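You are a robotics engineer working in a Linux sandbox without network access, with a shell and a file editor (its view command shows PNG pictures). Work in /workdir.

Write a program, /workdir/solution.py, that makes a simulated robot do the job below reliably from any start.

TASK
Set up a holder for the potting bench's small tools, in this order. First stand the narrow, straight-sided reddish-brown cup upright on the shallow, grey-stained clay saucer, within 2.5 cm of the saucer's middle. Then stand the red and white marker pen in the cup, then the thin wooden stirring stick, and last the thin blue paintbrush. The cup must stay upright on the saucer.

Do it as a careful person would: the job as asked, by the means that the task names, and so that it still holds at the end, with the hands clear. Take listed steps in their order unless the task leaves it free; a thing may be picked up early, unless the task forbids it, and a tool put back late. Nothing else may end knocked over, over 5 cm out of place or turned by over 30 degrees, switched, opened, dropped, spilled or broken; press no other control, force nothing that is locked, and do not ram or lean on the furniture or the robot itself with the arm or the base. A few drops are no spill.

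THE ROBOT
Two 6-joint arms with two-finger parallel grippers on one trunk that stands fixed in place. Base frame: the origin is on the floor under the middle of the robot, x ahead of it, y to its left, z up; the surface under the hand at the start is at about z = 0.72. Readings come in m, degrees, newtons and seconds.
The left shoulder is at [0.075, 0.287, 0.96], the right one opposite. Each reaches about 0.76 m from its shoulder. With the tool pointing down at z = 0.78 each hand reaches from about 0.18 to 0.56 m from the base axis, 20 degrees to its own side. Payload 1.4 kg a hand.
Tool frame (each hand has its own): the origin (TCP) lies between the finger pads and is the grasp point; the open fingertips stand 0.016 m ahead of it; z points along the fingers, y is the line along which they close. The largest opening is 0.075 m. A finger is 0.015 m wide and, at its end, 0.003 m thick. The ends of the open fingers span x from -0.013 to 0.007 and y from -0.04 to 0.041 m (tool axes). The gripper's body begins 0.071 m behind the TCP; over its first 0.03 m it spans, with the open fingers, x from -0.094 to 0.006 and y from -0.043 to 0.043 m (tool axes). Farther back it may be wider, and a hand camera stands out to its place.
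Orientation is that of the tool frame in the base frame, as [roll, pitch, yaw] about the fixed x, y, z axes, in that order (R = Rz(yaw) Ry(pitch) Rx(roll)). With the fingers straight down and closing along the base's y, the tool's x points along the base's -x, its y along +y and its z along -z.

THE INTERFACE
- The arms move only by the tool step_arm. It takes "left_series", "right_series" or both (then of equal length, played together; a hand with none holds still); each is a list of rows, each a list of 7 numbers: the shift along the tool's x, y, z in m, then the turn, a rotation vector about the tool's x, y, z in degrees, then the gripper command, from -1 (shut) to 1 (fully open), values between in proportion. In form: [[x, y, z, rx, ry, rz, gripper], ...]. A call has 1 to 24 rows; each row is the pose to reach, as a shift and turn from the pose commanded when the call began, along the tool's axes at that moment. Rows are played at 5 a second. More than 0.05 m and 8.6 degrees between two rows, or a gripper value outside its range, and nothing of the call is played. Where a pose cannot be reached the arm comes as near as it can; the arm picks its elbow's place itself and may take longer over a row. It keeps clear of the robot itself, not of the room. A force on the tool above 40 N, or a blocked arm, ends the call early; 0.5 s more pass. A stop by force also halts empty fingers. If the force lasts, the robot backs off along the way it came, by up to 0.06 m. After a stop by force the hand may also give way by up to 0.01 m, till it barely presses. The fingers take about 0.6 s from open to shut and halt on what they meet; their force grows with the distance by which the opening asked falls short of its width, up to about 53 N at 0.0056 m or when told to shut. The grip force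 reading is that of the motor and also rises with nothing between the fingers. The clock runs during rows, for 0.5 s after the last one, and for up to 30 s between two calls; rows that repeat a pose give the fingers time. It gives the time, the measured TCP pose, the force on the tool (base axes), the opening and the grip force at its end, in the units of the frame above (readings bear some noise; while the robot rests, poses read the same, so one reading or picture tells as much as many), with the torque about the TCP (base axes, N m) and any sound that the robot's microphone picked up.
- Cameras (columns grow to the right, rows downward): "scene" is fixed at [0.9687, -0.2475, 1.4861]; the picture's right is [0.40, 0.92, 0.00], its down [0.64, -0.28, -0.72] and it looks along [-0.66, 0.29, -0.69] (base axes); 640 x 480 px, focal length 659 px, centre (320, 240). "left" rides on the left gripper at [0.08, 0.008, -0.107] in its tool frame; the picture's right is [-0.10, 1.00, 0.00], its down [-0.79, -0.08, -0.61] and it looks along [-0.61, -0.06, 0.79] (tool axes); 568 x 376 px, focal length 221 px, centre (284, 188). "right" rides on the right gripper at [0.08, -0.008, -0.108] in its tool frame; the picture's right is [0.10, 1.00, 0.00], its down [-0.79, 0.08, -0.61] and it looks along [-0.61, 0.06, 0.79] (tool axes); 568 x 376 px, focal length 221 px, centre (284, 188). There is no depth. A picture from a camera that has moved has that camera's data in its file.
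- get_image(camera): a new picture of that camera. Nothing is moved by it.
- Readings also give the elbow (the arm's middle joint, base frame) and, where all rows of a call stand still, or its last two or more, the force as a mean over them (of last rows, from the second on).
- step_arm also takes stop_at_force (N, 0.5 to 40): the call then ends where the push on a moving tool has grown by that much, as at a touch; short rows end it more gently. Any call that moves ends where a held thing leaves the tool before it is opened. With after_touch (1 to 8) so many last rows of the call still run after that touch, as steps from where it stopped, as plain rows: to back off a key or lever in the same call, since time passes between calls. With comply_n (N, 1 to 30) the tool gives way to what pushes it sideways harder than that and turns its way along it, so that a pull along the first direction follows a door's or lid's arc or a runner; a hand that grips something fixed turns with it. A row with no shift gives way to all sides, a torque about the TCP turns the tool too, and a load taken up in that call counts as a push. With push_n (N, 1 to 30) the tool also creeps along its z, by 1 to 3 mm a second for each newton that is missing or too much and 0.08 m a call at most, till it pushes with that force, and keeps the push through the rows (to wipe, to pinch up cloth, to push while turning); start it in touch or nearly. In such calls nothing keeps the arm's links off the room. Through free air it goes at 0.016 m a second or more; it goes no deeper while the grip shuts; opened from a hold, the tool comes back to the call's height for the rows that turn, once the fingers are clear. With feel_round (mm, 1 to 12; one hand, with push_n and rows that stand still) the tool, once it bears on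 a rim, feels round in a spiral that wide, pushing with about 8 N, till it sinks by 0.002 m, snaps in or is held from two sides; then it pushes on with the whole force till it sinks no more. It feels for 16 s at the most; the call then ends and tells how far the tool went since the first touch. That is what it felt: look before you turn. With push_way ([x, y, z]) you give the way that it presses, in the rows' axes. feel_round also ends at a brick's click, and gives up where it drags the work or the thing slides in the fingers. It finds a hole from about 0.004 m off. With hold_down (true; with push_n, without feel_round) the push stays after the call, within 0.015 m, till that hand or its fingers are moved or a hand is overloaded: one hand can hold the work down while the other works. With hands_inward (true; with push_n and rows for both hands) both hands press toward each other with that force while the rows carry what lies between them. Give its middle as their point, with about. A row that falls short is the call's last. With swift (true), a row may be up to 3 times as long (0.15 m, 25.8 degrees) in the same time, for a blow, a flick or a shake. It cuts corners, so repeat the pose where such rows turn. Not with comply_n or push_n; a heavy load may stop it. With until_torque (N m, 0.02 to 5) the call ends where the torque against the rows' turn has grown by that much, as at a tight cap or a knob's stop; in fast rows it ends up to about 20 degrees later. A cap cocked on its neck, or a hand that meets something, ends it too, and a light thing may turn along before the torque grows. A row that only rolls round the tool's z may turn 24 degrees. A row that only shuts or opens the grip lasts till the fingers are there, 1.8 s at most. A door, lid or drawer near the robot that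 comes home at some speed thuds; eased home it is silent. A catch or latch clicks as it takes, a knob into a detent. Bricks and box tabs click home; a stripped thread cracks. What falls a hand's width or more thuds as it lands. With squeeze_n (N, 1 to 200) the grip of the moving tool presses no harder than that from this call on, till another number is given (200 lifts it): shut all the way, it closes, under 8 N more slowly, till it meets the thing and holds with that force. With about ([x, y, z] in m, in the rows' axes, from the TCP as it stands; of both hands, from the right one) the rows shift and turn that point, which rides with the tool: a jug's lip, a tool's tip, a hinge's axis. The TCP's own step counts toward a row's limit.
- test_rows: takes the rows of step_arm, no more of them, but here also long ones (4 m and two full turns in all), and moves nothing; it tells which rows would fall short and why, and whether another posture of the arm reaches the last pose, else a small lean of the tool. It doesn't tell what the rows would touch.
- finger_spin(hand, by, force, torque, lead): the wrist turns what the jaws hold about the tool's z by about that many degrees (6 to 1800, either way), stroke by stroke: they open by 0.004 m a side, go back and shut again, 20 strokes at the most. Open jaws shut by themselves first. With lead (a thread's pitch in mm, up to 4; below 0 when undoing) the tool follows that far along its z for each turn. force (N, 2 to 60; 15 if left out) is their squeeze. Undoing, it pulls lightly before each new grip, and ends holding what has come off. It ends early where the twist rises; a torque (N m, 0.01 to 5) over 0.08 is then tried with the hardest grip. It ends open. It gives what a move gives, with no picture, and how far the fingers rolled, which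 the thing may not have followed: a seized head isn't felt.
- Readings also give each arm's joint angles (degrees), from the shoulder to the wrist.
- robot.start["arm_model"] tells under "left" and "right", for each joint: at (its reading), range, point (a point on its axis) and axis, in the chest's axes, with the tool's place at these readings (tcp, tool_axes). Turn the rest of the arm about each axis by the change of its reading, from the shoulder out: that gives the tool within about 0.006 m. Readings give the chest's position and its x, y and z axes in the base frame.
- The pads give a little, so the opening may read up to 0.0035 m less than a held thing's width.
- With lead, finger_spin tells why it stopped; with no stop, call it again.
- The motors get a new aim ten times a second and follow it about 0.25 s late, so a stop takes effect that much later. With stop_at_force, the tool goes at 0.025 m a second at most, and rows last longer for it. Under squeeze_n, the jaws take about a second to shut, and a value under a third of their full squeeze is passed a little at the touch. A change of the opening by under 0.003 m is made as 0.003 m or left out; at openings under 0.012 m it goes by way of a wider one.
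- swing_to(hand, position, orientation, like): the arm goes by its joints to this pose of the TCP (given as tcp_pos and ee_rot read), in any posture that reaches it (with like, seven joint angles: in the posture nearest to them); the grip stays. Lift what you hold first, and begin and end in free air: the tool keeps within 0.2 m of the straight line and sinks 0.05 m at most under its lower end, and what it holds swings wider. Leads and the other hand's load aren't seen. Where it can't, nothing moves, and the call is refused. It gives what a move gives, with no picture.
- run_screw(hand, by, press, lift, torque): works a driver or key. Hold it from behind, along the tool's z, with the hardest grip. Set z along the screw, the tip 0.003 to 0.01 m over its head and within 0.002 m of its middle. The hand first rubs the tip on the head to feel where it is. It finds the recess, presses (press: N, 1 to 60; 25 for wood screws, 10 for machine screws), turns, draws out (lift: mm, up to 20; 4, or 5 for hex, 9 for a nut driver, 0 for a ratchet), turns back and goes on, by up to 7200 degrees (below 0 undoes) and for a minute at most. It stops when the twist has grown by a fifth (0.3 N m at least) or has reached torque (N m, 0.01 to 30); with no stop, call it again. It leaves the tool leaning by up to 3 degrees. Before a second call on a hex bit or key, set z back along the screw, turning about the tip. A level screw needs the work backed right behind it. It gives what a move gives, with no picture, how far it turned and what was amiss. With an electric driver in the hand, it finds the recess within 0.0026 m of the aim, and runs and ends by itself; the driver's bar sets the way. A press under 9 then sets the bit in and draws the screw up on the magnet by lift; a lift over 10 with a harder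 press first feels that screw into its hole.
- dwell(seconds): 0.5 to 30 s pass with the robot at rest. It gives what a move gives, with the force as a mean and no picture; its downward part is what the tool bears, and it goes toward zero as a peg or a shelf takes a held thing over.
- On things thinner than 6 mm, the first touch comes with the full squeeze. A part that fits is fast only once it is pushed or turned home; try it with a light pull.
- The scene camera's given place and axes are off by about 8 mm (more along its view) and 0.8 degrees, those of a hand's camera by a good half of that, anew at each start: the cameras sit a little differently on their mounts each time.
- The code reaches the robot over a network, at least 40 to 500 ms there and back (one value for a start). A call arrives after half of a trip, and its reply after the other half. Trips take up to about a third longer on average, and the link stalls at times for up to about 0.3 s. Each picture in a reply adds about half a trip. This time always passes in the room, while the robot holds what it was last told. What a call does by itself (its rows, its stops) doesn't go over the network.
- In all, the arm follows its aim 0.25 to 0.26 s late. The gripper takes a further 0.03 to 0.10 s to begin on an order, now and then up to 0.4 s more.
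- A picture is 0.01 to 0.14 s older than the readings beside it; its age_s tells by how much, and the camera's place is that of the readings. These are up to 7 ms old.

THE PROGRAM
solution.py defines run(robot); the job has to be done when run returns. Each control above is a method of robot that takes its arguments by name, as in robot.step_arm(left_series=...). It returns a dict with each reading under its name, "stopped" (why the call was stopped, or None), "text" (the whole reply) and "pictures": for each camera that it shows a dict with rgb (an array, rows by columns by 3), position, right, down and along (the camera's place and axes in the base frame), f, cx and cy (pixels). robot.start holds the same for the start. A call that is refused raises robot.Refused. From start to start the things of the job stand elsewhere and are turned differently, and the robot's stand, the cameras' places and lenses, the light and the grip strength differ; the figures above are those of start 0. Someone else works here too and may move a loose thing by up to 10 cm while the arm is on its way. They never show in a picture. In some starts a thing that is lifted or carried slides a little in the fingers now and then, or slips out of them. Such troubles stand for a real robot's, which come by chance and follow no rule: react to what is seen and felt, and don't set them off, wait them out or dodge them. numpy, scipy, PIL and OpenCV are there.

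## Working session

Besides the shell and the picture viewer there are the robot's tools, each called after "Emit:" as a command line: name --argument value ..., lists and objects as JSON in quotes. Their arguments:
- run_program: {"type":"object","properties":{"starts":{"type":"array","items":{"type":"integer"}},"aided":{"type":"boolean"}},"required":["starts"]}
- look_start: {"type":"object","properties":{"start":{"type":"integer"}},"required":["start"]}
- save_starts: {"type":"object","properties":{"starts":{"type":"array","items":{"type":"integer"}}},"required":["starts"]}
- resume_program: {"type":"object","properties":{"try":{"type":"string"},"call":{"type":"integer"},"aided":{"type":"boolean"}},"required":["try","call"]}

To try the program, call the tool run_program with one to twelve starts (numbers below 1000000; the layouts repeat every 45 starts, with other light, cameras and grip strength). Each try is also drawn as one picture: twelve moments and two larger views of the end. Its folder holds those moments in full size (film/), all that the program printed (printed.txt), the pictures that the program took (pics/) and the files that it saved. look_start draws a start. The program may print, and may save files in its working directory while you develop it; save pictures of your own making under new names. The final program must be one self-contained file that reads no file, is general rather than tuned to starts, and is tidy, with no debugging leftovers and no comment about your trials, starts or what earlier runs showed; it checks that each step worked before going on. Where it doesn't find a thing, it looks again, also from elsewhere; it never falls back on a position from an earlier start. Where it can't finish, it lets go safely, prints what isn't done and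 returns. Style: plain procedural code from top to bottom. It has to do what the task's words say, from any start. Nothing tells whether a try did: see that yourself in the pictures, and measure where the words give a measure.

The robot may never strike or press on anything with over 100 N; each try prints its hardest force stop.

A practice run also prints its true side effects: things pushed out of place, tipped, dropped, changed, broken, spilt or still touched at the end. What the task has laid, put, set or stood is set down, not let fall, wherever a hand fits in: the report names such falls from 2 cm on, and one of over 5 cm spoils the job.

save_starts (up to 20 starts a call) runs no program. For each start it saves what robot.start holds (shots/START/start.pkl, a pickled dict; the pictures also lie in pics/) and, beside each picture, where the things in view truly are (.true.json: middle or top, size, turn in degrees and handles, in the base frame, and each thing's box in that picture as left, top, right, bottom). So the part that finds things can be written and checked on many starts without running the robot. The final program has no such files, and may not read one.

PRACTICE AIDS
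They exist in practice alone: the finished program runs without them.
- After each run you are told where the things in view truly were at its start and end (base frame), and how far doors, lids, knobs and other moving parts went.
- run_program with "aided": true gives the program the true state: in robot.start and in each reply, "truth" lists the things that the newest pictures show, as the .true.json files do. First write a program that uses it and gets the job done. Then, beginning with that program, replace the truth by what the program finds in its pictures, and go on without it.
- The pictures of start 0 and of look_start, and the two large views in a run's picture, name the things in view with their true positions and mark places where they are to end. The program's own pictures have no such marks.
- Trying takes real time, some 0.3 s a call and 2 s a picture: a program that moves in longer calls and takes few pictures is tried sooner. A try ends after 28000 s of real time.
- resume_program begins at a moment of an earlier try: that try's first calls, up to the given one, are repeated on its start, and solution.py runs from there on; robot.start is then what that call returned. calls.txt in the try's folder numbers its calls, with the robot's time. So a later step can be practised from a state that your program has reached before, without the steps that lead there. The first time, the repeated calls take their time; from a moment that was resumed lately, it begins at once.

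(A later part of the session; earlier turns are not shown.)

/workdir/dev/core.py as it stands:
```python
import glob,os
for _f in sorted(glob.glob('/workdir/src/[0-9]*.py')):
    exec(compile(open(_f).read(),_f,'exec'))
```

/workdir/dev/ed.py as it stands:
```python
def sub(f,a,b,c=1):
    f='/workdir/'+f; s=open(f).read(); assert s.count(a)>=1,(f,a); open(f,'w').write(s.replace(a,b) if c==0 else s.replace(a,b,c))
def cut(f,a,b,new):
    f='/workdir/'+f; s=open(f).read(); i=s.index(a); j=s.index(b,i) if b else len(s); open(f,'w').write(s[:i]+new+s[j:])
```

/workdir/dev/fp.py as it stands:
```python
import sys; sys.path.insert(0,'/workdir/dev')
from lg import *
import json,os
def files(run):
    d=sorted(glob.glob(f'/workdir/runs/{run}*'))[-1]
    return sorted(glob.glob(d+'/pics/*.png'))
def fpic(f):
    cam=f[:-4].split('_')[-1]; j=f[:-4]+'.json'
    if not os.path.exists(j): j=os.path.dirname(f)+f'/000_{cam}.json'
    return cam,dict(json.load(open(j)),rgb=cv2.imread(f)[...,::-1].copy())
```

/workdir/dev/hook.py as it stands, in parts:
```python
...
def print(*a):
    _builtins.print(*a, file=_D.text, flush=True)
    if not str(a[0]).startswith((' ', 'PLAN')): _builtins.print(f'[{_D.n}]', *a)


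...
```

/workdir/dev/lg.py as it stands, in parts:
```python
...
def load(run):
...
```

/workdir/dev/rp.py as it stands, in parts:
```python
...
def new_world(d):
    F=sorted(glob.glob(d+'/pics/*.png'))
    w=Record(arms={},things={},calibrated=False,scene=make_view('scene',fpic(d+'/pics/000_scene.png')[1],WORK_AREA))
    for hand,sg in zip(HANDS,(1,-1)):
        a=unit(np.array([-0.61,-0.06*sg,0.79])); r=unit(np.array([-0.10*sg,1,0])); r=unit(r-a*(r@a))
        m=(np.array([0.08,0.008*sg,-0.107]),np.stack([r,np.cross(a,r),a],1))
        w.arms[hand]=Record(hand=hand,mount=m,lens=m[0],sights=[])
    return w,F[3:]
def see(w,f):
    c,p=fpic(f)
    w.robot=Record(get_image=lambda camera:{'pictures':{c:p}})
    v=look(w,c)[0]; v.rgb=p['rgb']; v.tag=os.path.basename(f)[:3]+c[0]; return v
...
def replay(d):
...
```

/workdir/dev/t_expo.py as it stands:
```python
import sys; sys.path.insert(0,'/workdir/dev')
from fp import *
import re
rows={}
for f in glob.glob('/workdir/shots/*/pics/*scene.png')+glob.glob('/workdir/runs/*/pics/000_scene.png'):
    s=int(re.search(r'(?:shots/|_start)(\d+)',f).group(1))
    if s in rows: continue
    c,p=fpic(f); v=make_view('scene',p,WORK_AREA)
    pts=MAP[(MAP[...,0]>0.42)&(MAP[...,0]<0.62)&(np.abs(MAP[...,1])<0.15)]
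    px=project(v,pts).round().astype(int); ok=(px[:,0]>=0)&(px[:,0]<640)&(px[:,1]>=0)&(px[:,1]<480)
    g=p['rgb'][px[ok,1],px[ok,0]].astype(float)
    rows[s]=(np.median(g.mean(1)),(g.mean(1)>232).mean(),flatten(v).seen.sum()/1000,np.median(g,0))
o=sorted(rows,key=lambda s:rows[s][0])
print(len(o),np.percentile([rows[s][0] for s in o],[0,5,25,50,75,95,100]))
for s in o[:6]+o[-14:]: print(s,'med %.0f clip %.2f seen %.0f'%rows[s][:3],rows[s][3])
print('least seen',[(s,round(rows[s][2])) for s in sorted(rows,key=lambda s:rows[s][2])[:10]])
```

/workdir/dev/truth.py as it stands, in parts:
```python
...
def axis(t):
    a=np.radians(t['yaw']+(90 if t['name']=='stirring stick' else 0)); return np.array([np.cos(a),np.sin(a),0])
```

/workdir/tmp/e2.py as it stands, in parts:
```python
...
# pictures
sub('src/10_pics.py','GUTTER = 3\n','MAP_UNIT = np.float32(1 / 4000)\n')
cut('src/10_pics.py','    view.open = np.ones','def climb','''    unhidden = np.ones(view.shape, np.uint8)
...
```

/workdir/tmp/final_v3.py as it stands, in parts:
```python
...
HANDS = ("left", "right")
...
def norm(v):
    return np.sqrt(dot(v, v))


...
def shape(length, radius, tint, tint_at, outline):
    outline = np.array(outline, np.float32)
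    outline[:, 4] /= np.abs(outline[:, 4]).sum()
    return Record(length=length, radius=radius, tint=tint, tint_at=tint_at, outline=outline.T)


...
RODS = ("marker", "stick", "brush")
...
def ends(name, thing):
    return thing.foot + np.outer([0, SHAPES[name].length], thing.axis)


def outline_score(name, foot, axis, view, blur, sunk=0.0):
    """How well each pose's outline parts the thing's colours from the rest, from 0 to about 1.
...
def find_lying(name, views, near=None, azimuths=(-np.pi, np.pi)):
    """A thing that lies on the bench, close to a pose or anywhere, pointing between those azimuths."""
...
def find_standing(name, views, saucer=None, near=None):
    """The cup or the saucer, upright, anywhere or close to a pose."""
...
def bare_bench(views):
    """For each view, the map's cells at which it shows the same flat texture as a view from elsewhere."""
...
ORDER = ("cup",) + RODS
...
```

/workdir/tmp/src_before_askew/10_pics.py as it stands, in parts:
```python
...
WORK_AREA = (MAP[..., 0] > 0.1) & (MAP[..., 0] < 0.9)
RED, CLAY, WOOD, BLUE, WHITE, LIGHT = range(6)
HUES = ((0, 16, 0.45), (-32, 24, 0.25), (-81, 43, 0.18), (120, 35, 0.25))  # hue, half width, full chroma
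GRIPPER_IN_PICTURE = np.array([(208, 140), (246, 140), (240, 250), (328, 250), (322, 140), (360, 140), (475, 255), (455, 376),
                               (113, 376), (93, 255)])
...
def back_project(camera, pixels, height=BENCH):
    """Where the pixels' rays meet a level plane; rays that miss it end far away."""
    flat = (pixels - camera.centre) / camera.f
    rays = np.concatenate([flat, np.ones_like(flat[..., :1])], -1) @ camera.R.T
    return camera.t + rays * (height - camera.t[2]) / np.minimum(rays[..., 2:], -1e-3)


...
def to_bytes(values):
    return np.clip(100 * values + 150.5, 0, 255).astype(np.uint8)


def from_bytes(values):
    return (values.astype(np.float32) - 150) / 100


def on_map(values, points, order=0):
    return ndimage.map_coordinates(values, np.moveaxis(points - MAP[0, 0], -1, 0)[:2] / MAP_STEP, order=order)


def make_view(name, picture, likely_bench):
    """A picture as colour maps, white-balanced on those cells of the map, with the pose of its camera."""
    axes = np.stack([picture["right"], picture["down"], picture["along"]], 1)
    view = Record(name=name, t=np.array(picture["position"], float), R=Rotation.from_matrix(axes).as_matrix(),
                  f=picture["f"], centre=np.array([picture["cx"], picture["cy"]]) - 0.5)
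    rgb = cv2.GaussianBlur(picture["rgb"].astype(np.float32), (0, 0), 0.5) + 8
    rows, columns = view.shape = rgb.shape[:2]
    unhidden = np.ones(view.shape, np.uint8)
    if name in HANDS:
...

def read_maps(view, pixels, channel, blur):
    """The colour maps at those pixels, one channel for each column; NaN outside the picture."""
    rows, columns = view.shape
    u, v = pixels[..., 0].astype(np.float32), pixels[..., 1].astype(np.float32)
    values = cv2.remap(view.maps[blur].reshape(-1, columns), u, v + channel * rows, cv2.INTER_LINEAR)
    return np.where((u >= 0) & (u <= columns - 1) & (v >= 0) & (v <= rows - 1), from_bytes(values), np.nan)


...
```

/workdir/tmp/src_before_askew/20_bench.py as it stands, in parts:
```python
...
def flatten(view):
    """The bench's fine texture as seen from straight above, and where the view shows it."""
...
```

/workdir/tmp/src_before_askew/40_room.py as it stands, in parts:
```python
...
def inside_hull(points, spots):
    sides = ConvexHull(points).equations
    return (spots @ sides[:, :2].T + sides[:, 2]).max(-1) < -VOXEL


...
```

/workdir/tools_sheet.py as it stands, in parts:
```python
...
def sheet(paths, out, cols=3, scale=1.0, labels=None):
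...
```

Emit:
save_starts --starts '[2100,2101,2102,2103,2104,2105,2106,2107,2108,2109,2110,2111,2112,2113,2114,2115,2116,2117,2118,2119]'

```text
shots/2100: start.pkl, pics/000_scene.true.json, pics/000_right.true.json, pics/000_left.true.json
shots/2101: start.pkl, pics/000_scene.true.json, pics/000_right.true.json, pics/000_left.true.json
shots/2102: start.pkl, pics/000_scene.true.json, pics/000_right.true.json, pics/000_left.true.json
shots/2103: start.pkl, pics/000_scene.true.json, pics/000_right.true.json, pics/000_left.true.json
shots/2104: start.pkl, pics/000_scene.true.json, pics/000_right.true.json, pics/000_left.true.json
shots/2105: start.pkl, pics/000_scene.true.json, pics/000_right.true.json, pics/000_left.true.json
shots/2106: start.pkl, pics/000_scene.true.json, pics/000_right.true.json, pics/000_left.true.json
shots/2107: start.pkl, pics/000_scene.true.json, pics/000_right.true.json, pics/000_left.true.json
shots/2108: start.pkl, pics/000_scene.true.json, pics/000_right.true.json, pics/000_left.true.json
shots/2109: start.pkl, pics/000_scene.true.json, pics/000_right.true.json, pics/000_left.true.json
shots/2110: start.pkl, pics/000_scene.true.json, pics/000_right.true.json, pics/000_left.true.json
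shots/2111: start.pkl, pics/000_scene.true.json, pics/000_right.true.json, pics/000_left.true.json
shots/2112: start.pkl, pics/000_scene.true.json, pics/000_right.true.json, pics/000_left.true.json
shots/2113: start.pkl, pics/000_scene.true.json, pics/000_right.true.json, pics/000_left.true.json
shots/2114: start.pkl, pics/000_scene.true.json, pics/000_right.true.json, pics/000_left.true.json
shots/2115: start.pkl, pics/000_scene.true.json, pics/000_right.true.json, pics/000_left.true.json
shots/2116: start.pkl, pics/000_scene.true.json, pics/000_right.true.json, pics/000_left.true.json
shots/2117: start.pkl, pics/000_scene.true.json, pics/000_right.true.json, pics/000_left.true.json
shots/2118: start.pkl, pics/000_scene.true.json, pics/000_right.true.json, pics/000_left.true.json
shots/2119: start.pkl, pics/000_scene.true.json, pics/000_right.true.json, pics/000_left.true.json
```

```bash
cd /workdir && python3 dev/t_expo.py; head -c 700 shots/2000/pics/000_scene.true.json; cat dev/t_q.py
```

```text
246 [ 54.33 119.75 139.42 148.17 159.   176.17 218.33]
2062 med 54 clip 0.00 seen 161 [66. 54. 43.]
2107 med 55 clip 0.00 seen 151 [66. 55. 44.]
37 med 69 clip 0.00 seen 137 [77. 68. 60.]
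2017 med 89 clip 0.00 seen 124 [103.  90.  75.]
2101 med 111 clip 0.00 seen 249 [124. 106.  98.]
2049 med 111 clip 0.00 seen 224 [124. 107.  98.]
1199 med 175 clip 0.07 seen 233 [194. 169. 158.]
2100 med 177 clip 0.07 seen 158 [196. 169. 158.]
2111 med 177 clip 0.05 seen 176 [184. 174. 168.]
2083 med 178 clip 0.05 seen 170 [193. 171. 165.]
2018 med 179 clip 0.07 seen 144 [195. 173. 160.]
2093 med 179 clip 0.14 seen 193 [192. 171. 172.]
563 med 182 clip 0.08 seen 149 [196. 175. 167.]
2096 med 183 clip 0.08 seen 193 [203. 178. 160.]
2 med 183 clip 0.06 seen 163 [192. 175. 176.]
2089 med 186 clip 0.13 seen 220 [210. 183. 163.]
632 med 186 clip 0.07 seen 172 [196. 180. 173.]
614 med 187 clip 0.08 seen 163 [211. 182. 164.]
2019 med 194 clip 0.06 seen 184 [214. 191. 175.]
637 med 218 clip 0.34 seen 59 [246. 221. 196.]
least seen [(637, 59), (0, 124), (2017, 124), (6, 128), (11, 130), (2088, 130), (607, 132), (3, 132), (2054, 132), (2002, 133)]
{"time_s": 0.0, "things": [{"name": "stick cup", "centre": [0.711, -0.042, 0.76], "size": [0.06, 0.058, 0.08], "yaw": 97.0, "tilt": 0, "foot_top_z": [0.72, 0.8], "box": [335, 393, 380, 453]}, {"name": "clay saucer", "centre": [0.568, 0.026, 0.73], "size": [0.14, 0.136, 0.02], "yaw": 23.0, "tilt": 0, "foot_top_z": [0.72, 0.74], "box": [316, 293, 403, 372]}, {"name": "marker pen", "centre": [0.301, -0.132, 0.729], "size": [0.135, 0.02, 0.018], "yaw": 61.0, "tilt": 0, "foot_top_z": [0.72, 0.738], "box": [185, 226, 260, 245]}, {"name": "stirring stick", "centre": [0.579, 0.17, 0.724], "size": [0.008, 0.008, 0.181], "yaw": -135.0, "tilt": 90, "foot_top_z": [0.72, 0.728], "box": [422, 272, 459, 36import sys; sys.path.insert(0,'/workdir/dev')
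from lg import *
for d in sorted(glob.glob('/workdir/runs/010_*'))[int(sys.argv[1])::2]:
    D=load(d); best={}
    for f in D['fits']:
        if f['name'] in('cup','saucer') and f['state']=='standing' and len(f['views'])<=3 and f['truth'] and norm((f['foot']-f['truth']['centre'])[:2])<0.01:
            best.setdefault((f['n'],f['name']),f)
    s=[]
    for k,f in best.items():
        q=[outline_score(f['name'],f['foot'][None],f['axis'][None],view_of(D,v),0)[0] for v in f['views']]
        s.append((round(float(max(q)),2),round(float(f['q']),2),k[0],k[1][0]))
    print(d[-8:],sorted(s)[:5],flush=True)
```

```bash
cd /workdir && cat > dev/t_expo2.py <<'EOF'
import sys; sys.path.insert(0,'/workdir/dev')
from fp import *
S=[2062,2107,37,2017,2101,2019]
ims=[cv2.resize(cv2.imread(f'/workdir/shots/{s}/pics/000_scene.png'),(480,360),interpolation=cv2.INTER_AREA) for s in S]
sheet(ims,'/workdir/tmp/expo.png',3,1,[str(s) for s in S])
R=[]
for d in glob.glob('/workdir/shots/*'):
    for c in ('scene','left','right'):
        im=cv2.imread(d+f'/pics/000_{c}.png').astype(np.float32); g=im.mean(2)
        R.append((c,int(d.split('/')[-1]),g.mean(),(im.max(2)>250).mean(),np.log(im[...,2].mean()/im[...,0].mean()),np.log(im[...,1].mean()**2/im[...,0].mean()/im[...,2].mean()),np.median(np.abs(g-cv2.GaussianBlur(g,(0,0),1)))/g.mean(),np.median(np.abs((lambda x:x-cv2.GaussianBlur(x,(0,0),1.5))(im[...,2]-im[...,1])))/g.mean()))
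for c in ('scene','left','right'):
    r=[x for x in R if x[0]==c]
    for i,n in enumerate(('mean','clip','warm','green','fine','cnoise')):
        r.sort(key=lambda x:x[2+i]); k=1 if i==0 else 1000
        print(c,n,'median %.0f'%(k*r[len(r)//2][2+i]),' '.join(f'{x[1]}:{k*x[2+i]:.0f}' for x in r[:4]),'...',' '.join(f'{x[1]}:{k*x[2+i]:.0f}' for x in r[-4:]))
EOF
python3 dev/t_expo2.py
```

```text
scene mean median 117 2062:79 2048:84 2049:90 1082:91 ... 2096:140 2046:145 2019:149 2089:154
scene clip median 28 2062:0 2048:0 22:0 2030:0 ... 37:83 2089:87 2070:90 992:106
scene warm median 125 13:-355 2085:-31 2098:-3 2053:14 ... 46:227 2002:232 28:248 2102:260
scene green median -46 2091:-119 2109:-102 2:-102 3:-98 ... 2038:3 2072:11 1312:14 13:149
scene fine median 13 2079:9 2022:9 2081:9 49:9 ... 14:19 2049:21 31:21 2062:23
scene cnoise median 5 2111:3 2024:3 9:3 56:3 ... 2049:9 14:9 2040:10 2062:12
left mean median 113 41:67 2057:82 2068:89 2094:89 ... 4:139 24:139 2116:142 2075:145
left clip median 21 41:0 2057:0 2068:0 2094:0 ... 2026:61 2019:63 17:65 2116:76
left warm median 169 2012:5 2085:22 1217:26 2014:29 ... 34:318 9:319 6:337 2094:371
left green median -36 2093:-100 2026:-94 2087:-91 6:-90 ... 1217:10 1042:11 2052:20 2062:23
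left fine median 13 38:7 997:7 53:8 2070:8 ... 2011:19 2058:19 17:20 2031:23
left cnoise median 6 2116:3 2012:3 38:4 2000:4 ... 1082:9 2059:9 2031:10 2045:10
right mean median 125 39:81 30:96 1217:98 1:98 ... 2012:151 52:167 18:168 2058:177
right clip median 34 39:0 30:0 1217:0 2069:0 ... 2012:70 18:73 52:103 2058:213
right warm median 130 37:-30 2017:-4 2060:8 2053:10 ... 2076:273 2117:275 46:277 16:326
right green median -40 39:-94 16:-93 2076:-91 2095:-87 ... 18:-0 1177:5 2088:6 2060:17
right fine median 13 2116:7 1109:7 19:8 2096:8 ... 2040:19 1177:20 2078:20 21:21
right cnoise median 5 52:3 2023:3 2014:3 43:3 ... 2069:9 21:9 2078:9 6:9
```

View /workdir/tmp/expo.png

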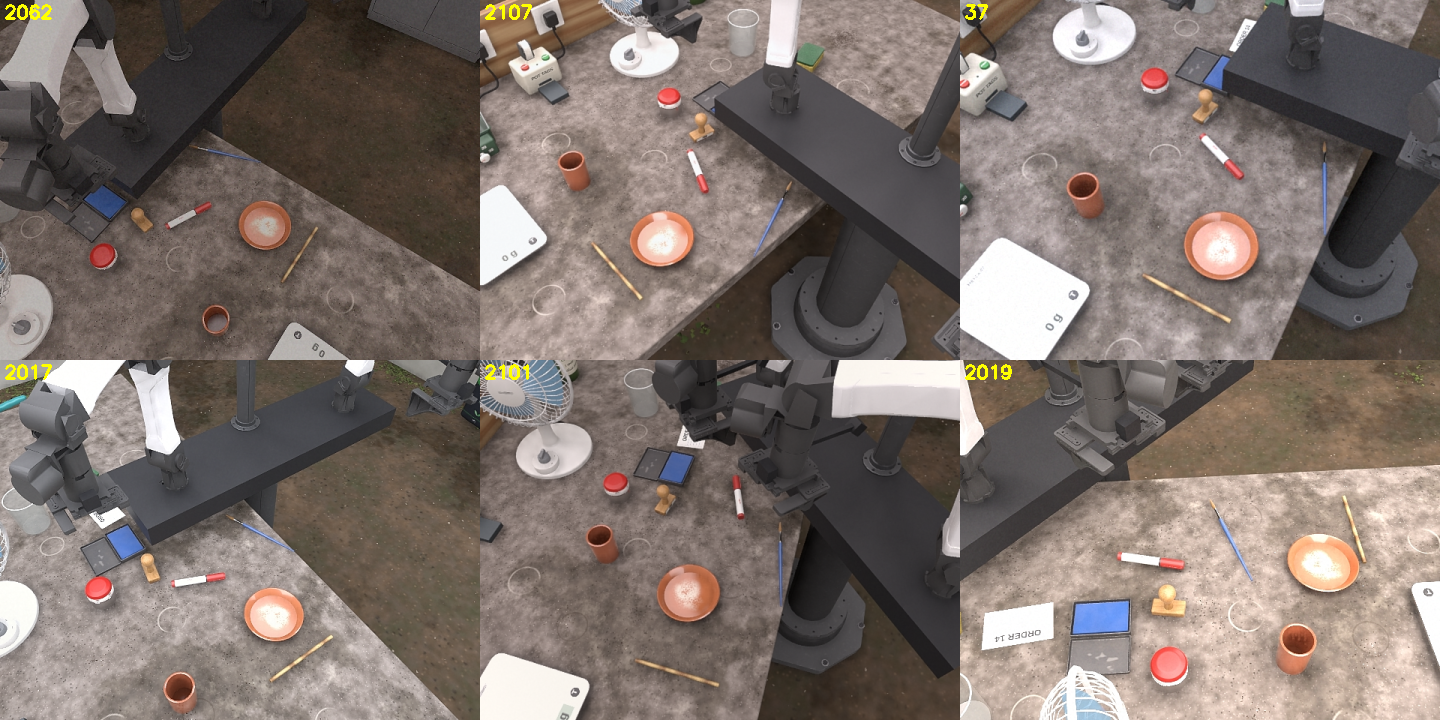

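```bash
cd /workdir && cat > tmp/e.py <<'EOF'
import sys; sys.path.insert(0,'/workdir/dev')
from ed import sub,cut
f='src/10_pics.py'
cut(f,'def make_view(','def read_maps(','''def log_colour(rgb):
    """The logarithms of red over green, of blue over green and of the brightness."""
    return np.log(np.stack([rgb[..., 0] / rgb[..., 1], rgb[..., 2] / rgb[..., 1], rgb.mean(-1)], -1))


def balanced_colour(rgb, sample):
    """Log colours relative to the sample's usual one. An overexposed channel counts as no darker than the others."""
    sample = log_colour(sample)
    off_white = norm(sample[:, :2] - np.median(sample[:, :2], 0))
    red, blue, light = np.median(sample[off_white <= np.median(off_white)], 0)
    balanced = rgb / np.exp(np.float32([red, 0, blue]))
    balanced = np.where(rgb > OVEREXPOSED, balanced.max(2, keepdims=True), balanced)
    return np.dstack([log_colour(balanced)[..., :2], np.log(rgb.mean(2)) - light])


def make_view(name, picture, likely_bench):
    """A picture as colour maps, white-balanced on those cells of the map, with the pose of its camera."""
    axes = np.stack([picture["right"], picture["down"], picture["along"]], 1)
    view = Record(name=name, t=np.array(picture["position"], float), R=Rotation.from_matrix(axes).as_matrix(),
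                  f=picture["f"], centre=np.array([picture["cx"], picture["cy"]]) - 0.5)
    rgb = cv2.GaussianBlur(picture["rgb"].astype(np.float32), (0, 0), 0.5) + BLACK
    rows, columns = view.shape = rgb.shape[:2]
    unhidden = np.ones(view.shape, np.uint8)
    if name in HANDS:
        cv2.fillPoly(unhidden, [GRIPPER_IN_PICTURE], 0)
    grey = rgb.mean(2)
    u, v = np.meshgrid(np.arange(0, columns, 3), np.arange(0, rows, 3))
    middling = (grey[v, u] > 100) & (grey[v, u] < 215)
    bench = middling & (unhidden[v, u] > 0) & on_map(likely_bench, back_project(view, np.dstack([u, v])))
    colour = balanced_colour(rgb, rgb[v, u][bench if bench.sum() > 220 else grey[v, u] >= np.median(grey)])
    a, b, light = np.moveaxis(colour, -1, 0)
    hue, chroma = np.degrees(np.arctan2(b, a)), np.hypot(a, b)
    maps = [np.clip(2 - 2 * np.abs(hue - middle) / half, 0, 1) * np.clip((chroma - 0.04) / full, 0, 1)
            for middle, half, full in HUES]
    maps[WOOD] *= np.clip(3 + 4 * light, 0, 1)
    maps[CLAY] = np.minimum(maps[CLAY] + maps[WOOD] * (rgb[..., 0] > OVEREXPOSED), 1)
    maps += [np.clip(light / 0.35, 0, 1) * np.clip(2 - chroma / 0.17, 0, 1), light]
    view.maps = np.array([[to_bytes(cv2.GaussianBlur(m, (0, 0), blur) if blur else m) for m in maps] for blur in range(3)])
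    colour = cv2.GaussianBlur(colour, (0, 0), 0.9)
    plain = (norm(colour[..., :2]) < 0.11) & (colour[..., 2] > -0.65) & ((grey < 240) | (light < 0.4)) & (unhidden > 0)
    view.bench_coloured = cv2.morphologyEx(plain.astype(np.uint8), cv2.MORPH_CLOSE, np.ones((3, 3), np.uint8))
    return view


''')
sub(f,'RED, CLAY, WOOD','BLACK, OVEREXPOSED = 8, 256\nRED, CLAY, WOOD')
EOF
python3 tmp/e.py; cat > dev/t_mv.py <<'EOF'
import sys; sys.path.insert(0,'/workdir/dev')
from rp import *
import rp
cv2.setNumThreads(1)
src=open('/workdir/tmp/final_v3.py').read()
g=dict(vars(core)); exec(src[src.index('def make_view('):src.index('def read_maps(')],g)
V={'old':g['make_view'],'new':core.make_view}
for d in sys.argv[1:]:
    for n,f in V.items():
        core.make_view=f
        try: w,views,rest=next(replay(d))
        except Trouble as e: print(d[-3:],n,e); continue
        s=f'{d[-3:]} {n} map {w.map.seen.sum()//1000} '+' '.join(str(len(v.points)) if v.exact else '-' for v in views[1:-1])+' |'
        for name in ('saucer',)+ORDER:
            x=find_standing(name,views) if name not in RODS else find_lying(name,views)
            s+=f' {name[:2]} {x.total:.1f}/{outline_score(name,x.foot[None],x.axis[None],views[-1],0)[0]:.2f} '+','.join(f'{1000*c:.0f}' for c in ends(name,x).mean(0)[:2])
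        b=bare_bench(views); s+=f' bare {np.max(b,0).sum()//1000}'
        print(s,flush=True)
EOF
(python3 dev/t_mv.py keep/022_start637 runs/022_start63{0,1,2} runs/020_start614 > tmp/o1.txt & python3 dev/t_mv.py runs/022_start63{3,4,5,6} runs/018_start563 > tmp/o2.txt; wait); cat tmp/o1.txt tmp/o2.txt
```

```text
637 old the left camera cannot make out the bench
637 new the left camera cannot make out the bench
630 old map 365 932 954 792 576 337 811 826 527 966 702 603 680 | sa 7.0/0.63 546,54 cu 6.4/0.77 540,-199 ma 7.0/0.74 398,-107 st 5.4/0.65 580,170 br 4.8/0.73 265,-18 bare 278
630 new map 366 931 950 795 580 337 751 811 524 965 706 597 690 | sa 7.0/0.63 546,54 cu 6.4/0.77 540,-199 ma 7.0/0.73 398,-107 st 5.5/0.66 580,170 br 4.8/0.73 265,-18 bare 279
631 old map 336 528 598 867 726 623 656 1033 728 872 500 269 581 | sa 7.2/0.65 419,-75 cu 6.3/0.80 600,206 ma 6.9/0.70 607,-129 st 5.3/0.65 327,86 br 6.1/0.67 554,-284 bare 257
631 new map 337 527 598 854 728 626 656 1037 726 868 498 271 577 | sa 7.2/0.65 419,-75 cu 6.3/0.80 600,206 ma 6.9/0.70 606,-129 st 5.3/0.65 327,86 br 6.1/0.66 554,-284 bare 257
632 old map 374 584 648 787 451 342 704 775 528 1170 750 676 577 | sa 7.1/0.49 602,-13 cu 6.4/0.69 539,-170 ma 7.2/0.77 376,-190 st 5.1/0.49 617,134 br 5.3/0.39 338,20 bare 281
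632 new map 383 633 661 809 446 373 768 759 519 1163 732 660 565 | sa 7.2/0.54 602,-13 cu 6.4/0.69 539,-170 ma 7.2/0.77 376,-190 st 5.3/0.56 617,134 br 5.3/0.39 338,19 bare 283
614 old map 360 761 816 638 552 345 845 731 439 1017 802 577 645 | sa 6.2/0.58 559,96 cu 7.6/0.63 614,-92 ma 6.5/0.74 406,-27 st 4.8/0.47 614,205 br 5.5/0.61 264,-0 bare 279
614 new map 371 774 814 637 541 349 857 728 428 1016 797 583 626 | sa 6.2/0.60 559,96 cu 7.6/0.63 614,-92 ma 6.5/0.74 406,-27 st 5.1/0.56 614,204 br 5.5/0.60 264,-0 bare 278
633 old map 366 800 826 653 584 330 861 712 507 1109 806 688 766 | sa 6.7/0.72 536,176 cu 9.1/0.76 623,2 ma 7.1/0.69 427,-56 st 4.1/0.61 616,205 br 6.8/0.65 369,186 bare 287
633 new map 366 800 826 669 584 331 837 726 507 1104 810 689 764 | sa 6.7/0.72 536,176 cu 9.1/0.76 624,2 ma 7.1/0.69 427,-56 st 4.1/0.60 616,205 br 6.8/0.65 369,186 bare 287
634 old map 372 997 855 602 505 356 880 846 485 1105 810 607 676 | sa 6.7/0.69 532,57 cu 8.6/0.78 676,-111 ma 6.4/0.71 361,-74 st 5.2/0.58 581,169 br 5.6/0.57 309,95 bare 282
634 new map 372 997 850 603 504 353 883 887 485 1117 811 594 674 | sa 6.7/0.69 532,57 cu 8.6/0.78 676,-110 ma 6.4/0.71 361,-74 st 5.3/0.58 581,169 br 5.6/0.57 309,95 bare 282
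635 old map 415 559 740 889 662 740 989 859 997 983 864 594 854 | sa 7.1/0.66 443,56 cu 8.4/0.70 644,6 ma 6.8/0.66 365,-209 st 6.6/0.62 390,230 br 5.4/0.58 271,-55 bare 321
635 new map 415 559 744 899 664 740 992 862 1006 979 868 592 855 | sa 7.1/0.66 443,56 cu 8.4/0.70 644,6 ma 6.8/0.66 365,-209 st 6.6/0.61 390,230 br 5.4/0.58 271,-55 bare 321
636 old map 388 669 929 677 538 350 917 730 550 986 719 632 667 | sa 7.0/0.67 490,79 cu 6.3/0.68 508,-207 ma 6.8/0.67 402,-72 st 5.4/0.63 545,135 br 4.3/0.58 228,-92 bare 284
636 new map 389 672 931 681 533 355 925 759 545 984 724 598 679 | sa 7.0/0.67 490,79 cu 6.3/0.68 508,-206 ma 6.8/0.67 402,-72 st 5.4/0.63 545,135 br 4.3/0.58 228,-92 bare 284
563 old map 384 816 741 728 496 360 803 793 450 1197 713 675 751 | sa 7.0/0.54 501,17 cu 9.1/0.69 704,29 ma 6.8/0.64 390,-100 st 5.4/0.51 615,205 br 6.2/0.66 350,140 bare 290
563 new map 393 838 746 728 524 362 826 783 438 1185 707 655 748 | sa 7.0/0.56 501,17 cu 9.1/0.69 704,29 ma 6.8/0.63 390,-100 st 5.6/0.58 615,205 br 6.2/0.66 350,140 bare 293
```

```bash
cd /workdir && cat > dev/t_637.py <<'EOF'
import sys; sys.path.insert(0,'/workdir/dev')
from rp import *
d='keep/022_start637'
w,F=new_world(d)
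v=see(w,F[0]); w.map=flatten(v)
print(w.map.seen.sum())
rgb=v.rgb.astype(float)[300:470,20:250].reshape(-1,3); g=rgb.mean(1)
for a in range(120,260,10):
    s=rgb[(g>=a)&(g<a+10)]
    if len(s): m=np.median(s,0)+8; print(a,len(s),m-8,np.log(m[[0,2]]/m[1]))
g3=lambda m: cv2.cvtColor(np.clip(m,0,255).astype(np.uint8),cv2.COLOR_GRAY2BGR)
ims=[g3(v.bench_coloured*255)]+[g3(from_bytes(v.maps[0,c])*255) for c in (CLAY,WOOD,BLUE)]
sheet(ims,'/workdir/tmp/s637.png',2,1,['plain','clay','wood','blue'])
EOF
python3 dev/t_637.py
```

```text
39652
120 26 [161.5 117.  103. ] [ 0.3  -0.12]
130 68 [186.  121.5  97.5] [ 0.4 -0.2]
140 110 [207. 128. 100.] [ 0.46 -0.23]
150 183 [217. 138. 108.] [ 0.43 -0.23]
160 201 [223. 153. 125.] [ 0.36 -0.19]
170 719 [253. 158. 121.] [ 0.45 -0.25]
180 726 [206. 181. 168.] [ 0.12 -0.07]
190 1373 [215. 193. 179.] [ 0.1  -0.07]
200 2636 [225. 202. 189.] [ 0.1  -0.06]
210 3534 [235. 212. 199.] [ 0.1  -0.06]
220 4014 [244. 222. 208.] [ 0.09 -0.06]
230 5175 [253. 234. 220.] [ 0.08 -0.06]
240 5441 [255. 246. 235.] [ 0.03 -0.04]
250 14831 [255. 255. 253.] [ 0.   -0.01]
```

View /workdir/tmp/s637.png

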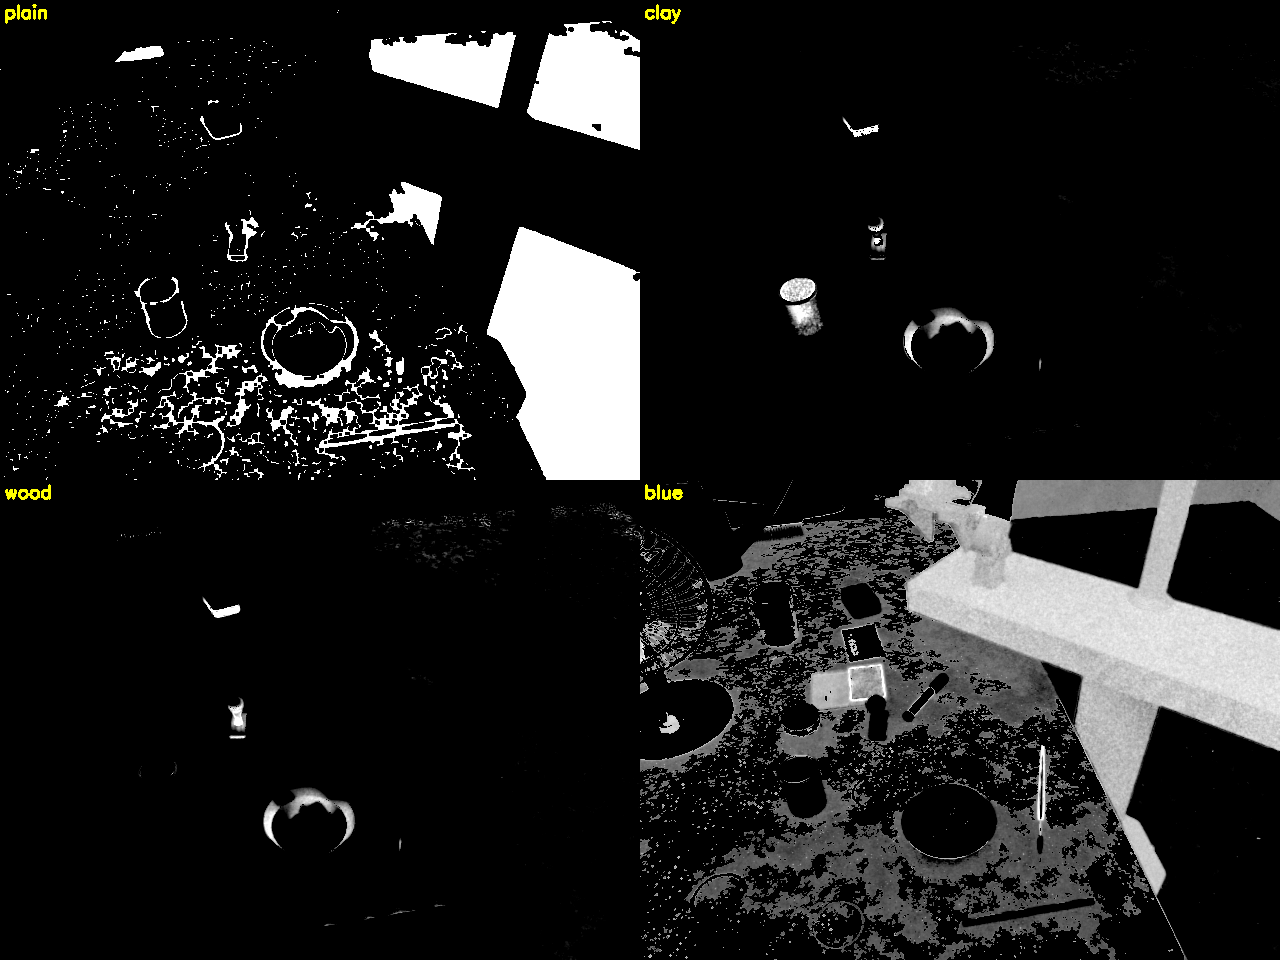

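```bash
cd /workdir && cat > dev/t_wb2.py <<'EOF'
import sys; sys.path.insert(0,'/workdir/dev')
from fp import *
def white(sample):
    sample=log_colour(sample); off=norm(sample[:,:2]-np.median(sample[:,:2],0)); return np.median(sample[off<=np.median(off)],0),sample
def old(px,likely):
    g=px.mean(1); b=(g>100)&(g<215)&likely
    return px[b if b.sum()>220 else g>=np.median(g)]
def rel(p,k):
    def f(px,likely):
        g=px.mean(1); b=likely&(g>k*np.percentile(g[likely],p))&(px.max(1)<OVEREXPOSED)
        return px[b if b.sum()>220 else g>=np.median(g)]
    return f
def mean(k,hi=9):
    def f(px,likely):
        g=px.mean(1); b=likely&(g>k*g.mean())&(px.max(1)<OVEREXPOSED)&(g<hi*g.mean())
        return px[b if b.sum()>220 else g>=np.median(g)]
    return f
V={'old':old,'r80.65':rel(80,.65),'r80.7':rel(80,.7),'r75.7':rel(75,.7),'r75.75':rel(75,.75),'m.8':mean(.8),'m.9':mean(.9),'m.85':mean(.85),'m.85h':mean(.85,1.8),'m1':mean(1)}
E={k:[] for k in V}
L=[(d+'/pics/000_scene.png',[t['centre'] for t in json.load(open(d+'/pics/000_scene.true.json'))['things'] if t['name'] in('stick cup','clay saucer','marker pen','stirring stick','art brush')]) for d in glob.glob('/workdir/shots/*')]
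L.append(('/workdir/keep/022_start637/pics/000_scene.png',[[0.614,-0.282],[0.305,-0.279],[0.579,0.099],[0.392,0.016]]))
for f,C in L:
    c,p=fpic(f); v=make_view(c,p,WORK_AREA)
    u,vv=np.meshgrid(np.arange(0,640,3),np.arange(0,480,3)); P=back_project(v,np.dstack([u,vv])).reshape(-1,3)
    likely=on_map(WORK_AREA,P); hull=inside_hull(np.array(C)[:,:2],P[:,:2])
    for gain in (1,0.6,1.4):
        if gain>1 and '637' in f: gain=1.1
        rgb=cv2.GaussianBlur(np.minimum(p['rgb'].astype(np.float32)*gain,255),(0,0),0.5)+8
        px=rgb[vv,u].reshape(-1,3); t=white(px[hull&(px.max(1)<256)&(px[:,0]<1.5*px[:,2])])[0]
        for k,fn in V.items():
            wv,s=white(fn(px,likely)); E[k].append((gain,norm((wv-t)[:2]),(norm(s[:,:2]-t[:2])<0.04).mean(),f.split('/')[-3][-4:]))
for k in V:
    for gs in ((1,),(0.6,),(1.4,1.1)):
        e=[x for x in E[k] if x[0] in gs]
        print(k,gs[0],'err',' '.join(f'{x[3]}:{x[1]:.3f}' for x in sorted(e,key=lambda x:-x[1])[:4]),'| share',' '.join(f'{x[2]:.2f}' for x in sorted(e,key=lambda x:x[2])[:5]),'n>.05:',sum(x[1]>0.05 for x in e))
EOF
python3 dev/t_wb2.py
```

```text
old 1 err t637:0.109 2090:0.027 2086:0.025 34:0.024 | share 0.40 0.59 0.63 0.64 0.65 n>.05: 1
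old 0.6 err 2042:0.116 2062:0.109 2021:0.103 2048:0.099 | share 0.01 0.04 0.06 0.06 0.07 n>.05: 21
old 1.4 err 2017:0.142 2012:0.140 2018:0.132 2:0.132 | share 0.12 0.24 0.26 0.26 0.27 n>.05: 15
r80.65 1 err 2090:0.028 2086:0.025 34:0.024 59:0.024 | share 0.63 0.64 0.66 0.68 0.69 n>.05: 0
r80.65 0.6 err t637:0.028 2090:0.026 59:0.023 2086:0.023 | share 0.32 0.62 0.63 0.65 0.65 n>.05: 0
r80.65 1.4 err 2089:0.110 2090:0.028 34:0.024 59:0.024 | share 0.32 0.68 0.70 0.70 0.70 n>.05: 1
r80.7 1 err 2090:0.028 2086:0.025 34:0.025 59:0.024 | share 0.62 0.64 0.68 0.68 0.69 n>.05: 0
r80.7 0.6 err 2090:0.026 t637:0.025 59:0.024 2014:0.024 | share 0.33 0.61 0.63 0.65 0.65 n>.05: 0
r80.7 1.4 err 2090:0.028 59:0.024 34:0.024 2014:0.023 | share 0.52 0.75 0.76 0.79 0.79 n>.05: 0
r75.7 1 err 2090:0.028 2086:0.025 34:0.025 59:0.024 | share 0.63 0.64 0.67 0.68 0.69 n>.05: 0
r75.7 0.6 err 2090:0.026 t637:0.026 59:0.024 2014:0.023 | share 0.32 0.62 0.63 0.65 0.65 n>.05: 0
r75.7 1.4 err 2090:0.028 34:0.024 59:0.024 2086:0.023 | share 0.51 0.75 0.75 0.78 0.79 n>.05: 0
r75.75 1 err 2090:0.028 59:0.025 34:0.025 2086:0.025 | share 0.62 0.63 0.68 0.69 0.69 n>.05: 0
r75.75 0.6 err 2090:0.027 59:0.024 2014:0.024 2086:0.023 | share 0.33 0.61 0.62 0.64 0.66 n>.05: 0
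r75.75 1.4 err 2090:0.029 59:0.025 34:0.024 2014:0.023 | share 0.65 0.76 0.78 0.79 0.81 n>.05: 0
m.8 1 err 2090:0.027 2086:0.025 34:0.024 59:0.024 | share 0.62 0.63 0.64 0.65 0.65 n>.05: 0
m.8 0.6 err t637:0.033 2090:0.025 2086:0.023 2014:0.023 | share 0.31 0.61 0.62 0.62 0.63 n>.05: 0
m.8 1.4 err 2089:0.117 2090:0.027 34:0.024 59:0.023 | share 0.27 0.55 0.57 0.59 0.59 n>.05: 1
m.9 1 err 2090:0.028 2086:0.025 34:0.025 59:0.024 | share 0.63 0.64 0.67 0.68 0.69 n>.05: 0
m.9 0.6 err t637:0.027 2090:0.026 59:0.024 2014:0.024 | share 0.32 0.62 0.63 0.65 0.65 n>.05: 0
m.9 1.4 err 2090:0.028 34:0.024 59:0.024 2086:0.023 | share 0.55 0.71 0.74 0.75 0.77 n>.05: 0
m.85 1 err 2090:0.028 2086:0.025 34:0.024 59:0.024 | share 0.63 0.63 0.66 0.67 0.69 n>.05: 0
m.85 0.6 err t637:0.029 2090:0.026 59:0.023 2086:0.023 | share 0.32 0.62 0.63 0.64 0.65 n>.05: 0
m.85 1.4 err 2090:0.028 34:0.024 59:0.024 2086:0.023 | share 0.38 0.61 0.67 0.68 0.70 n>.05: 0
m.85h 1 err 2090:0.027 2086:0.025 34:0.024 59:0.024 | share 0.71 0.71 0.72 0.72 0.73 n>.05: 0
m.85h 0.6 err t637:0.029 2090:0.026 2086:0.023 59:0.023 | share 0.32 0.70 0.71 0.71 0.72 n>.05: 0
m.85h 1.4 err 2090:0.028 34:0.024 59:0.024 2086:0.023 | share 0.38 0.61 0.67 0.68 0.70 n>.05: 0
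m1 1 err 2090:0.028 2086:0.025 59:0.025 34:0.025 | share 0.60 0.63 0.66 0.68 0.69 n>.05: 0
m1 0.6 err 2090:0.027 59:0.025 2014:0.024 2086:0.024 | share 0.34 0.60 0.61 0.64 0.66 n>.05: 0
m1 1.4 err 2090:0.029 59:0.025 34:0.024 2014:0.024 | share 0.65 0.76 0.79 0.79 0.82 n>.05: 0
```

```bash
cd /workdir && cat > dev/t_wb3.py <<'EOF'
import sys; sys.path.insert(0,'/workdir/dev')
from rp import *
cv2.setNumThreads(1)
def white(sample):
    sample=log_colour(sample); off=norm(sample[:,:2]-np.median(sample[:,:2],0)); return np.median(sample[off<=np.median(off)],0)
def old(px,likely,un):
    g=px.mean(1); b=(g>100)&(g<215)&likely
    return px[b if b.sum()>220 else g>=np.median(g)]
def rel(p,k,n):
    def f(px,likely,un):
        s=px[likely if likely.sum()>n else un]
        s=s[s.mean(1)>k*np.percentile(s.mean(1),p)]
        return s[s.max(1)<=max(OVEREXPOSED,s.max(1).min())]
    return f
def mean(k,hi=9):
    def f(px,likely,un):
        g=px.mean(1); b=likely&(g>k*g.mean())&(px.max(1)<OVEREXPOSED)&(g<hi*g.mean())
        return px[b if b.sum()>220 else g>=np.median(g)]
    return f
V={'old':old,'r75.7':rel(75,.7,400),'r75.7/1000':rel(75,.7,1000),'m.9':mean(.9),'m.9h1.8':mean(.9,1.8),'m.9h2':mean(.9,2),'m.95h1.9':mean(.95,1.9)}
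out=[]
for d in sys.argv[2:]:
    w,views,rest=next(replay(d)); lb=WORK_AREA&w.map.seen
    for f in sorted(glob.glob(d+'/pics/*.png'))[3:]:
        c,p=fpic(f)
        axes = np.stack([p["right"], p["down"], p["along"]], 1)
        v=Record(t=np.array(p['position']),R=axes,f=p['f'],centre=np.array([p['cx'],p['cy']]))
        rgb=cv2.GaussianBlur(p['rgb'].astype(np.float32),(0,0),0.5)+8
        un=np.ones(rgb.shape[:2],np.uint8)
        if c in HANDS: cv2.fillPoly(un,[GRIPPER_IN_PICTURE],0)
        u,vv=np.meshgrid(np.arange(0,rgb.shape[1],3),np.arange(0,rgb.shape[0],3)); P=back_project(v,np.dstack([u,vv])).reshape(-1,3)
        un=un[vv,u].ravel()>0; likely=on_map(lb,P)&un; px=rgb[vv,u].reshape(-1,3)
        out.append((d[-3:],c,os.path.basename(f)[:3],{k:white(fn(px,likely,un)) for k,fn in V.items()},likely.sum()))
pickle.dump(out,open(sys.argv[1],'wb'))
EOF
(python3 dev/t_wb3.py tmp/wb1.pkl runs/017_* runs/022_start63{0,1,2}  & python3 dev/t_wb3.py tmp/wb2.pkl runs/018_start5{57,59,60,63,71,73,74} runs/022_start63{3,4,5,6}; wait)
cat > dev/t_wb4.py <<'EOF'
import pickle,numpy as np
O=pickle.load(open('/workdir/tmp/wb1.pkl','rb'))+pickle.load(open('/workdir/tmp/wb2.pkl','rb'))
ref={}
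for o in O: ref.setdefault(o[:2],[]).append(o[3]['old'])
ref={k:np.median(v,0) for k,v in ref.items()}
print(len(O))
for k in O[0][3]:
    e=np.array([np.linalg.norm((o[3][k]-ref[o[:2]])[:2]) for o in O]); dl=np.array([o[3][k][2]-o[3]['old'][2] for o in O])
    print(k,np.percentile(e,[50,90,99]).round(3),(e>0.05).sum(),[(O[i][:3],round(e[i],3).item(),int(O[i][4])) for i in np.argsort(-e)[:3]],'dlight',np.percentile(dl,[0,1,10,50,90,99,100]).round(2))
EOF
python3 dev/t_wb4.py
```

```text
2159
old [0.001 0.01  0.056] 53 [(('555', 'left', '300'), 0.09700000286102295, 809), (('548', 'right', '291'), 0.05999999865889549, 0), (('548', 'right', '282'), 0.05999999865889549, 0)] dlight [0. 0. 0. 0. 0. 0. 0.]
r75.7 [0.002 0.01  0.056] 51 [(('548', 'right', '241'), 0.08799999952316284, 6066), (('548', 'right', '246'), 0.0860000029206276, 6066), (('548', 'right', '291'), 0.05999999865889549, 0)] dlight [-0.19 -0.03  0.    0.01  0.03  0.11  0.36]
r75.7/1000 [0.002 0.011 0.057] 66 [(('548', 'right', '241'), 0.08799999952316284, 6066), (('548', 'right', '246'), 0.0860000029206276, 6066), (('548', 'right', '291'), 0.05999999865889549, 0)] dlight [-0.14 -0.03  0.    0.01  0.03  0.11  0.36]
m.9 [0.002 0.01  0.056] 50 [(('548', 'right', '291'), 0.05999999865889549, 0), (('548', 'right', '282'), 0.05999999865889549, 0), (('548', 'right', '287'), 0.05999999865889549, 0)] dlight [-0.12 -0.01  0.    0.01  0.03  0.1   0.26]
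m.9h1.8 [0.002 0.011 0.056] 50 [(('548', 'right', '291'), 0.05999999865889549, 0), (('548', 'right', '282'), 0.05999999865889549, 0), (('548', 'right', '287'), 0.05999999865889549, 0)] dlight [-0.12 -0.03  0.    0.01  0.03  0.1   0.26]
m.9h2 [0.002 0.01  0.056] 50 [(('548', 'right', '291'), 0.05999999865889549, 0), (('548', 'right', '282'), 0.05999999865889549, 0), (('548', 'right', '287'), 0.05999999865889549, 0)] dlight [-0.12 -0.02  0.    0.01  0.03  0.1   0.26]
m.95h1.9 [0.002 0.01  0.056] 50 [(('548', 'right', '291'), 0.05999999865889549, 0), (('548', 'right', '282'), 0.05999999865889549, 0), (('548', 'right', '287'), 0.05999999865889549, 0)] dlight [-0.09 -0.01  0.    0.01  0.04  0.11  0.26]
```

```bash
cd /workdir && cat > tmp/e.py <<'EOF'
import sys; sys.path.insert(0,'/workdir/dev')
from ed import sub,cut
f='src/10_pics.py'
sub(f,'''    middling = (grey[v, u] > 100) & (grey[v, u] < 215)
    bench = middling & (unhidden''','''    well_lit = (grey[v, u] > 0.92 * grey.mean()) & (rgb[v, u].max(2) < OVEREXPOSED)
    bench = well_lit & (unhidden''')
EOF
python3 tmp/e.py
(python3 dev/t_mv.py keep/022_start637 runs/022_start63{0,1,2} runs/017_start548 > tmp/o1.txt & python3 dev/t_mv.py runs/022_start63{3,5} runs/018_start563 runs/017_start555 > tmp/o2.txt; wait); cat tmp/o1.txt tmp/o2.txt; python3 dev/t_637.py | head -1
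```

```text
637 old the left camera cannot make out the bench
637 new map 370 658 586 606 404 346 538 741 495 1029 685 604 663 | sa 6.3/0.46 526,-72 cu 5.8/0.59 618,-282 ma 5.9/0.57 309,-281 st 5.0/0.27 580,99 br 5.2/0.23 396,16 bare 268
630 old map 365 924 951 787 576 337 806 822 527 953 704 599 687 | sa 7.0/0.63 546,54 cu 6.4/0.77 540,-199 ma 7.0/0.73 398,-107 st 5.4/0.65 580,170 br 4.8/0.73 265,-18 bare 278
630 new map 366 936 952 794 577 337 807 829 522 958 703 592 684 | sa 7.0/0.63 546,54 cu 6.4/0.77 540,-199 ma 7.0/0.72 398,-107 st 5.5/0.66 580,170 br 4.8/0.74 265,-18 bare 279
631 old map 336 527 598 868 726 625 660 1038 731 870 495 265 588 | sa 7.2/0.65 419,-75 cu 6.3/0.80 600,206 ma 6.9/0.70 606,-129 st 5.3/0.65 327,86 br 6.1/0.66 554,-284 bare 257
631 new map 336 534 595 874 716 616 661 1036 727 867 497 271 567 | sa 7.2/0.65 419,-75 cu 6.3/0.80 600,206 ma 6.9/0.69 607,-129 st 5.3/0.65 327,86 br 6.2/0.66 554,-284 bare 256
632 old map 374 589 654 787 453 342 747 774 524 1168 752 683 562 | sa 7.1/0.49 602,-13 cu 6.4/0.69 539,-170 ma 7.2/0.77 376,-190 st 5.1/0.50 617,134 br 5.3/0.39 338,19 bare 281
632 new map 382 624 651 788 450 369 762 745 495 1163 731 665 574 | sa 7.2/0.54 602,-13 cu 6.4/0.70 539,-170 ma 7.1/0.72 376,-190 st 5.3/0.55 617,134 br 5.3/0.40 338,19 bare 283
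548 old map 391 618 940 812 462 357 702 920 574 1086 803 697 703 | sa 6.7/0.73 478,78 cu 8.3/0.77 674,-103 ma 6.2/0.64 366,-67 st 5.1/0.61 545,134 br 5.8/0.63 286,-132 bare 286
548 new map 392 618 945 796 466 358 690 958 579 1094 810 700 708 | sa 6.7/0.73 477,79 cu 8.3/0.77 674,-103 ma 6.2/0.64 366,-67 st 5.1/0.60 545,134 br 5.8/0.64 286,-132 bare 287
633 old map 366 800 826 653 584 330 861 712 507 1109 806 688 766 | sa 6.7/0.72 536,176 cu 9.1/0.76 623,2 ma 7.1/0.69 427,-56 st 4.1/0.61 616,205 br 6.8/0.65 369,186 bare 287
633 new map 366 802 827 666 582 328 868 727 499 1115 798 693 762 | sa 6.7/0.72 536,176 cu 9.1/0.76 623,2 ma 7.1/0.69 427,-56 st 4.1/0.61 616,205 br 6.8/0.66 369,186 bare 286
635 old map 415 560 745 918 664 742 993 857 1011 984 869 593 860 | sa 7.1/0.66 443,56 cu 8.4/0.70 644,6 ma 6.8/0.66 365,-209 st 6.6/0.61 390,230 br 5.4/0.58 271,-55 bare 321
635 new map 414 562 747 904 664 739 988 864 1009 983 865 583 865 | sa 7.1/0.66 443,56 cu 8.5/0.70 644,6 ma 6.7/0.66 365,-209 st 6.6/0.61 390,230 br 5.4/0.58 271,-55 bare 321
563 old map 384 812 741 727 497 360 797 785 452 1199 718 671 738 | sa 7.0/0.54 501,17 cu 9.1/0.69 704,29 ma 6.8/0.63 390,-100 st 5.4/0.51 615,205 br 6.2/0.66 350,140 bare 289
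563 new map 391 839 753 718 522 360 822 747 439 1192 710 660 743 | sa 7.0/0.56 501,17 cu 9.1/0.70 704,29 ma 6.8/0.60 390,-100 st 5.5/0.57 615,205 br 6.2/0.66 350,140 bare 293
555 old map 357 477 502 335 204 238 391 920 473 931 804 645 643 | sa 5.9/0.68 528,34 cu 6.8/0.74 653,-196 ma 5.7/0.68 300,-228 st 5.0/0.69 580,170 br 5.5/0.67 317,-5 bare 260
555 new map 387 924 957 786 627 373 874 976 473 1080 822 643 645 | sa 6.9/0.68 527,34 cu 6.8/0.74 653,-196 ma 5.5/0.67 300,-228 st 5.3/0.70 580,170 br 5.5/0.68 317,-5 bare 294
222516
```

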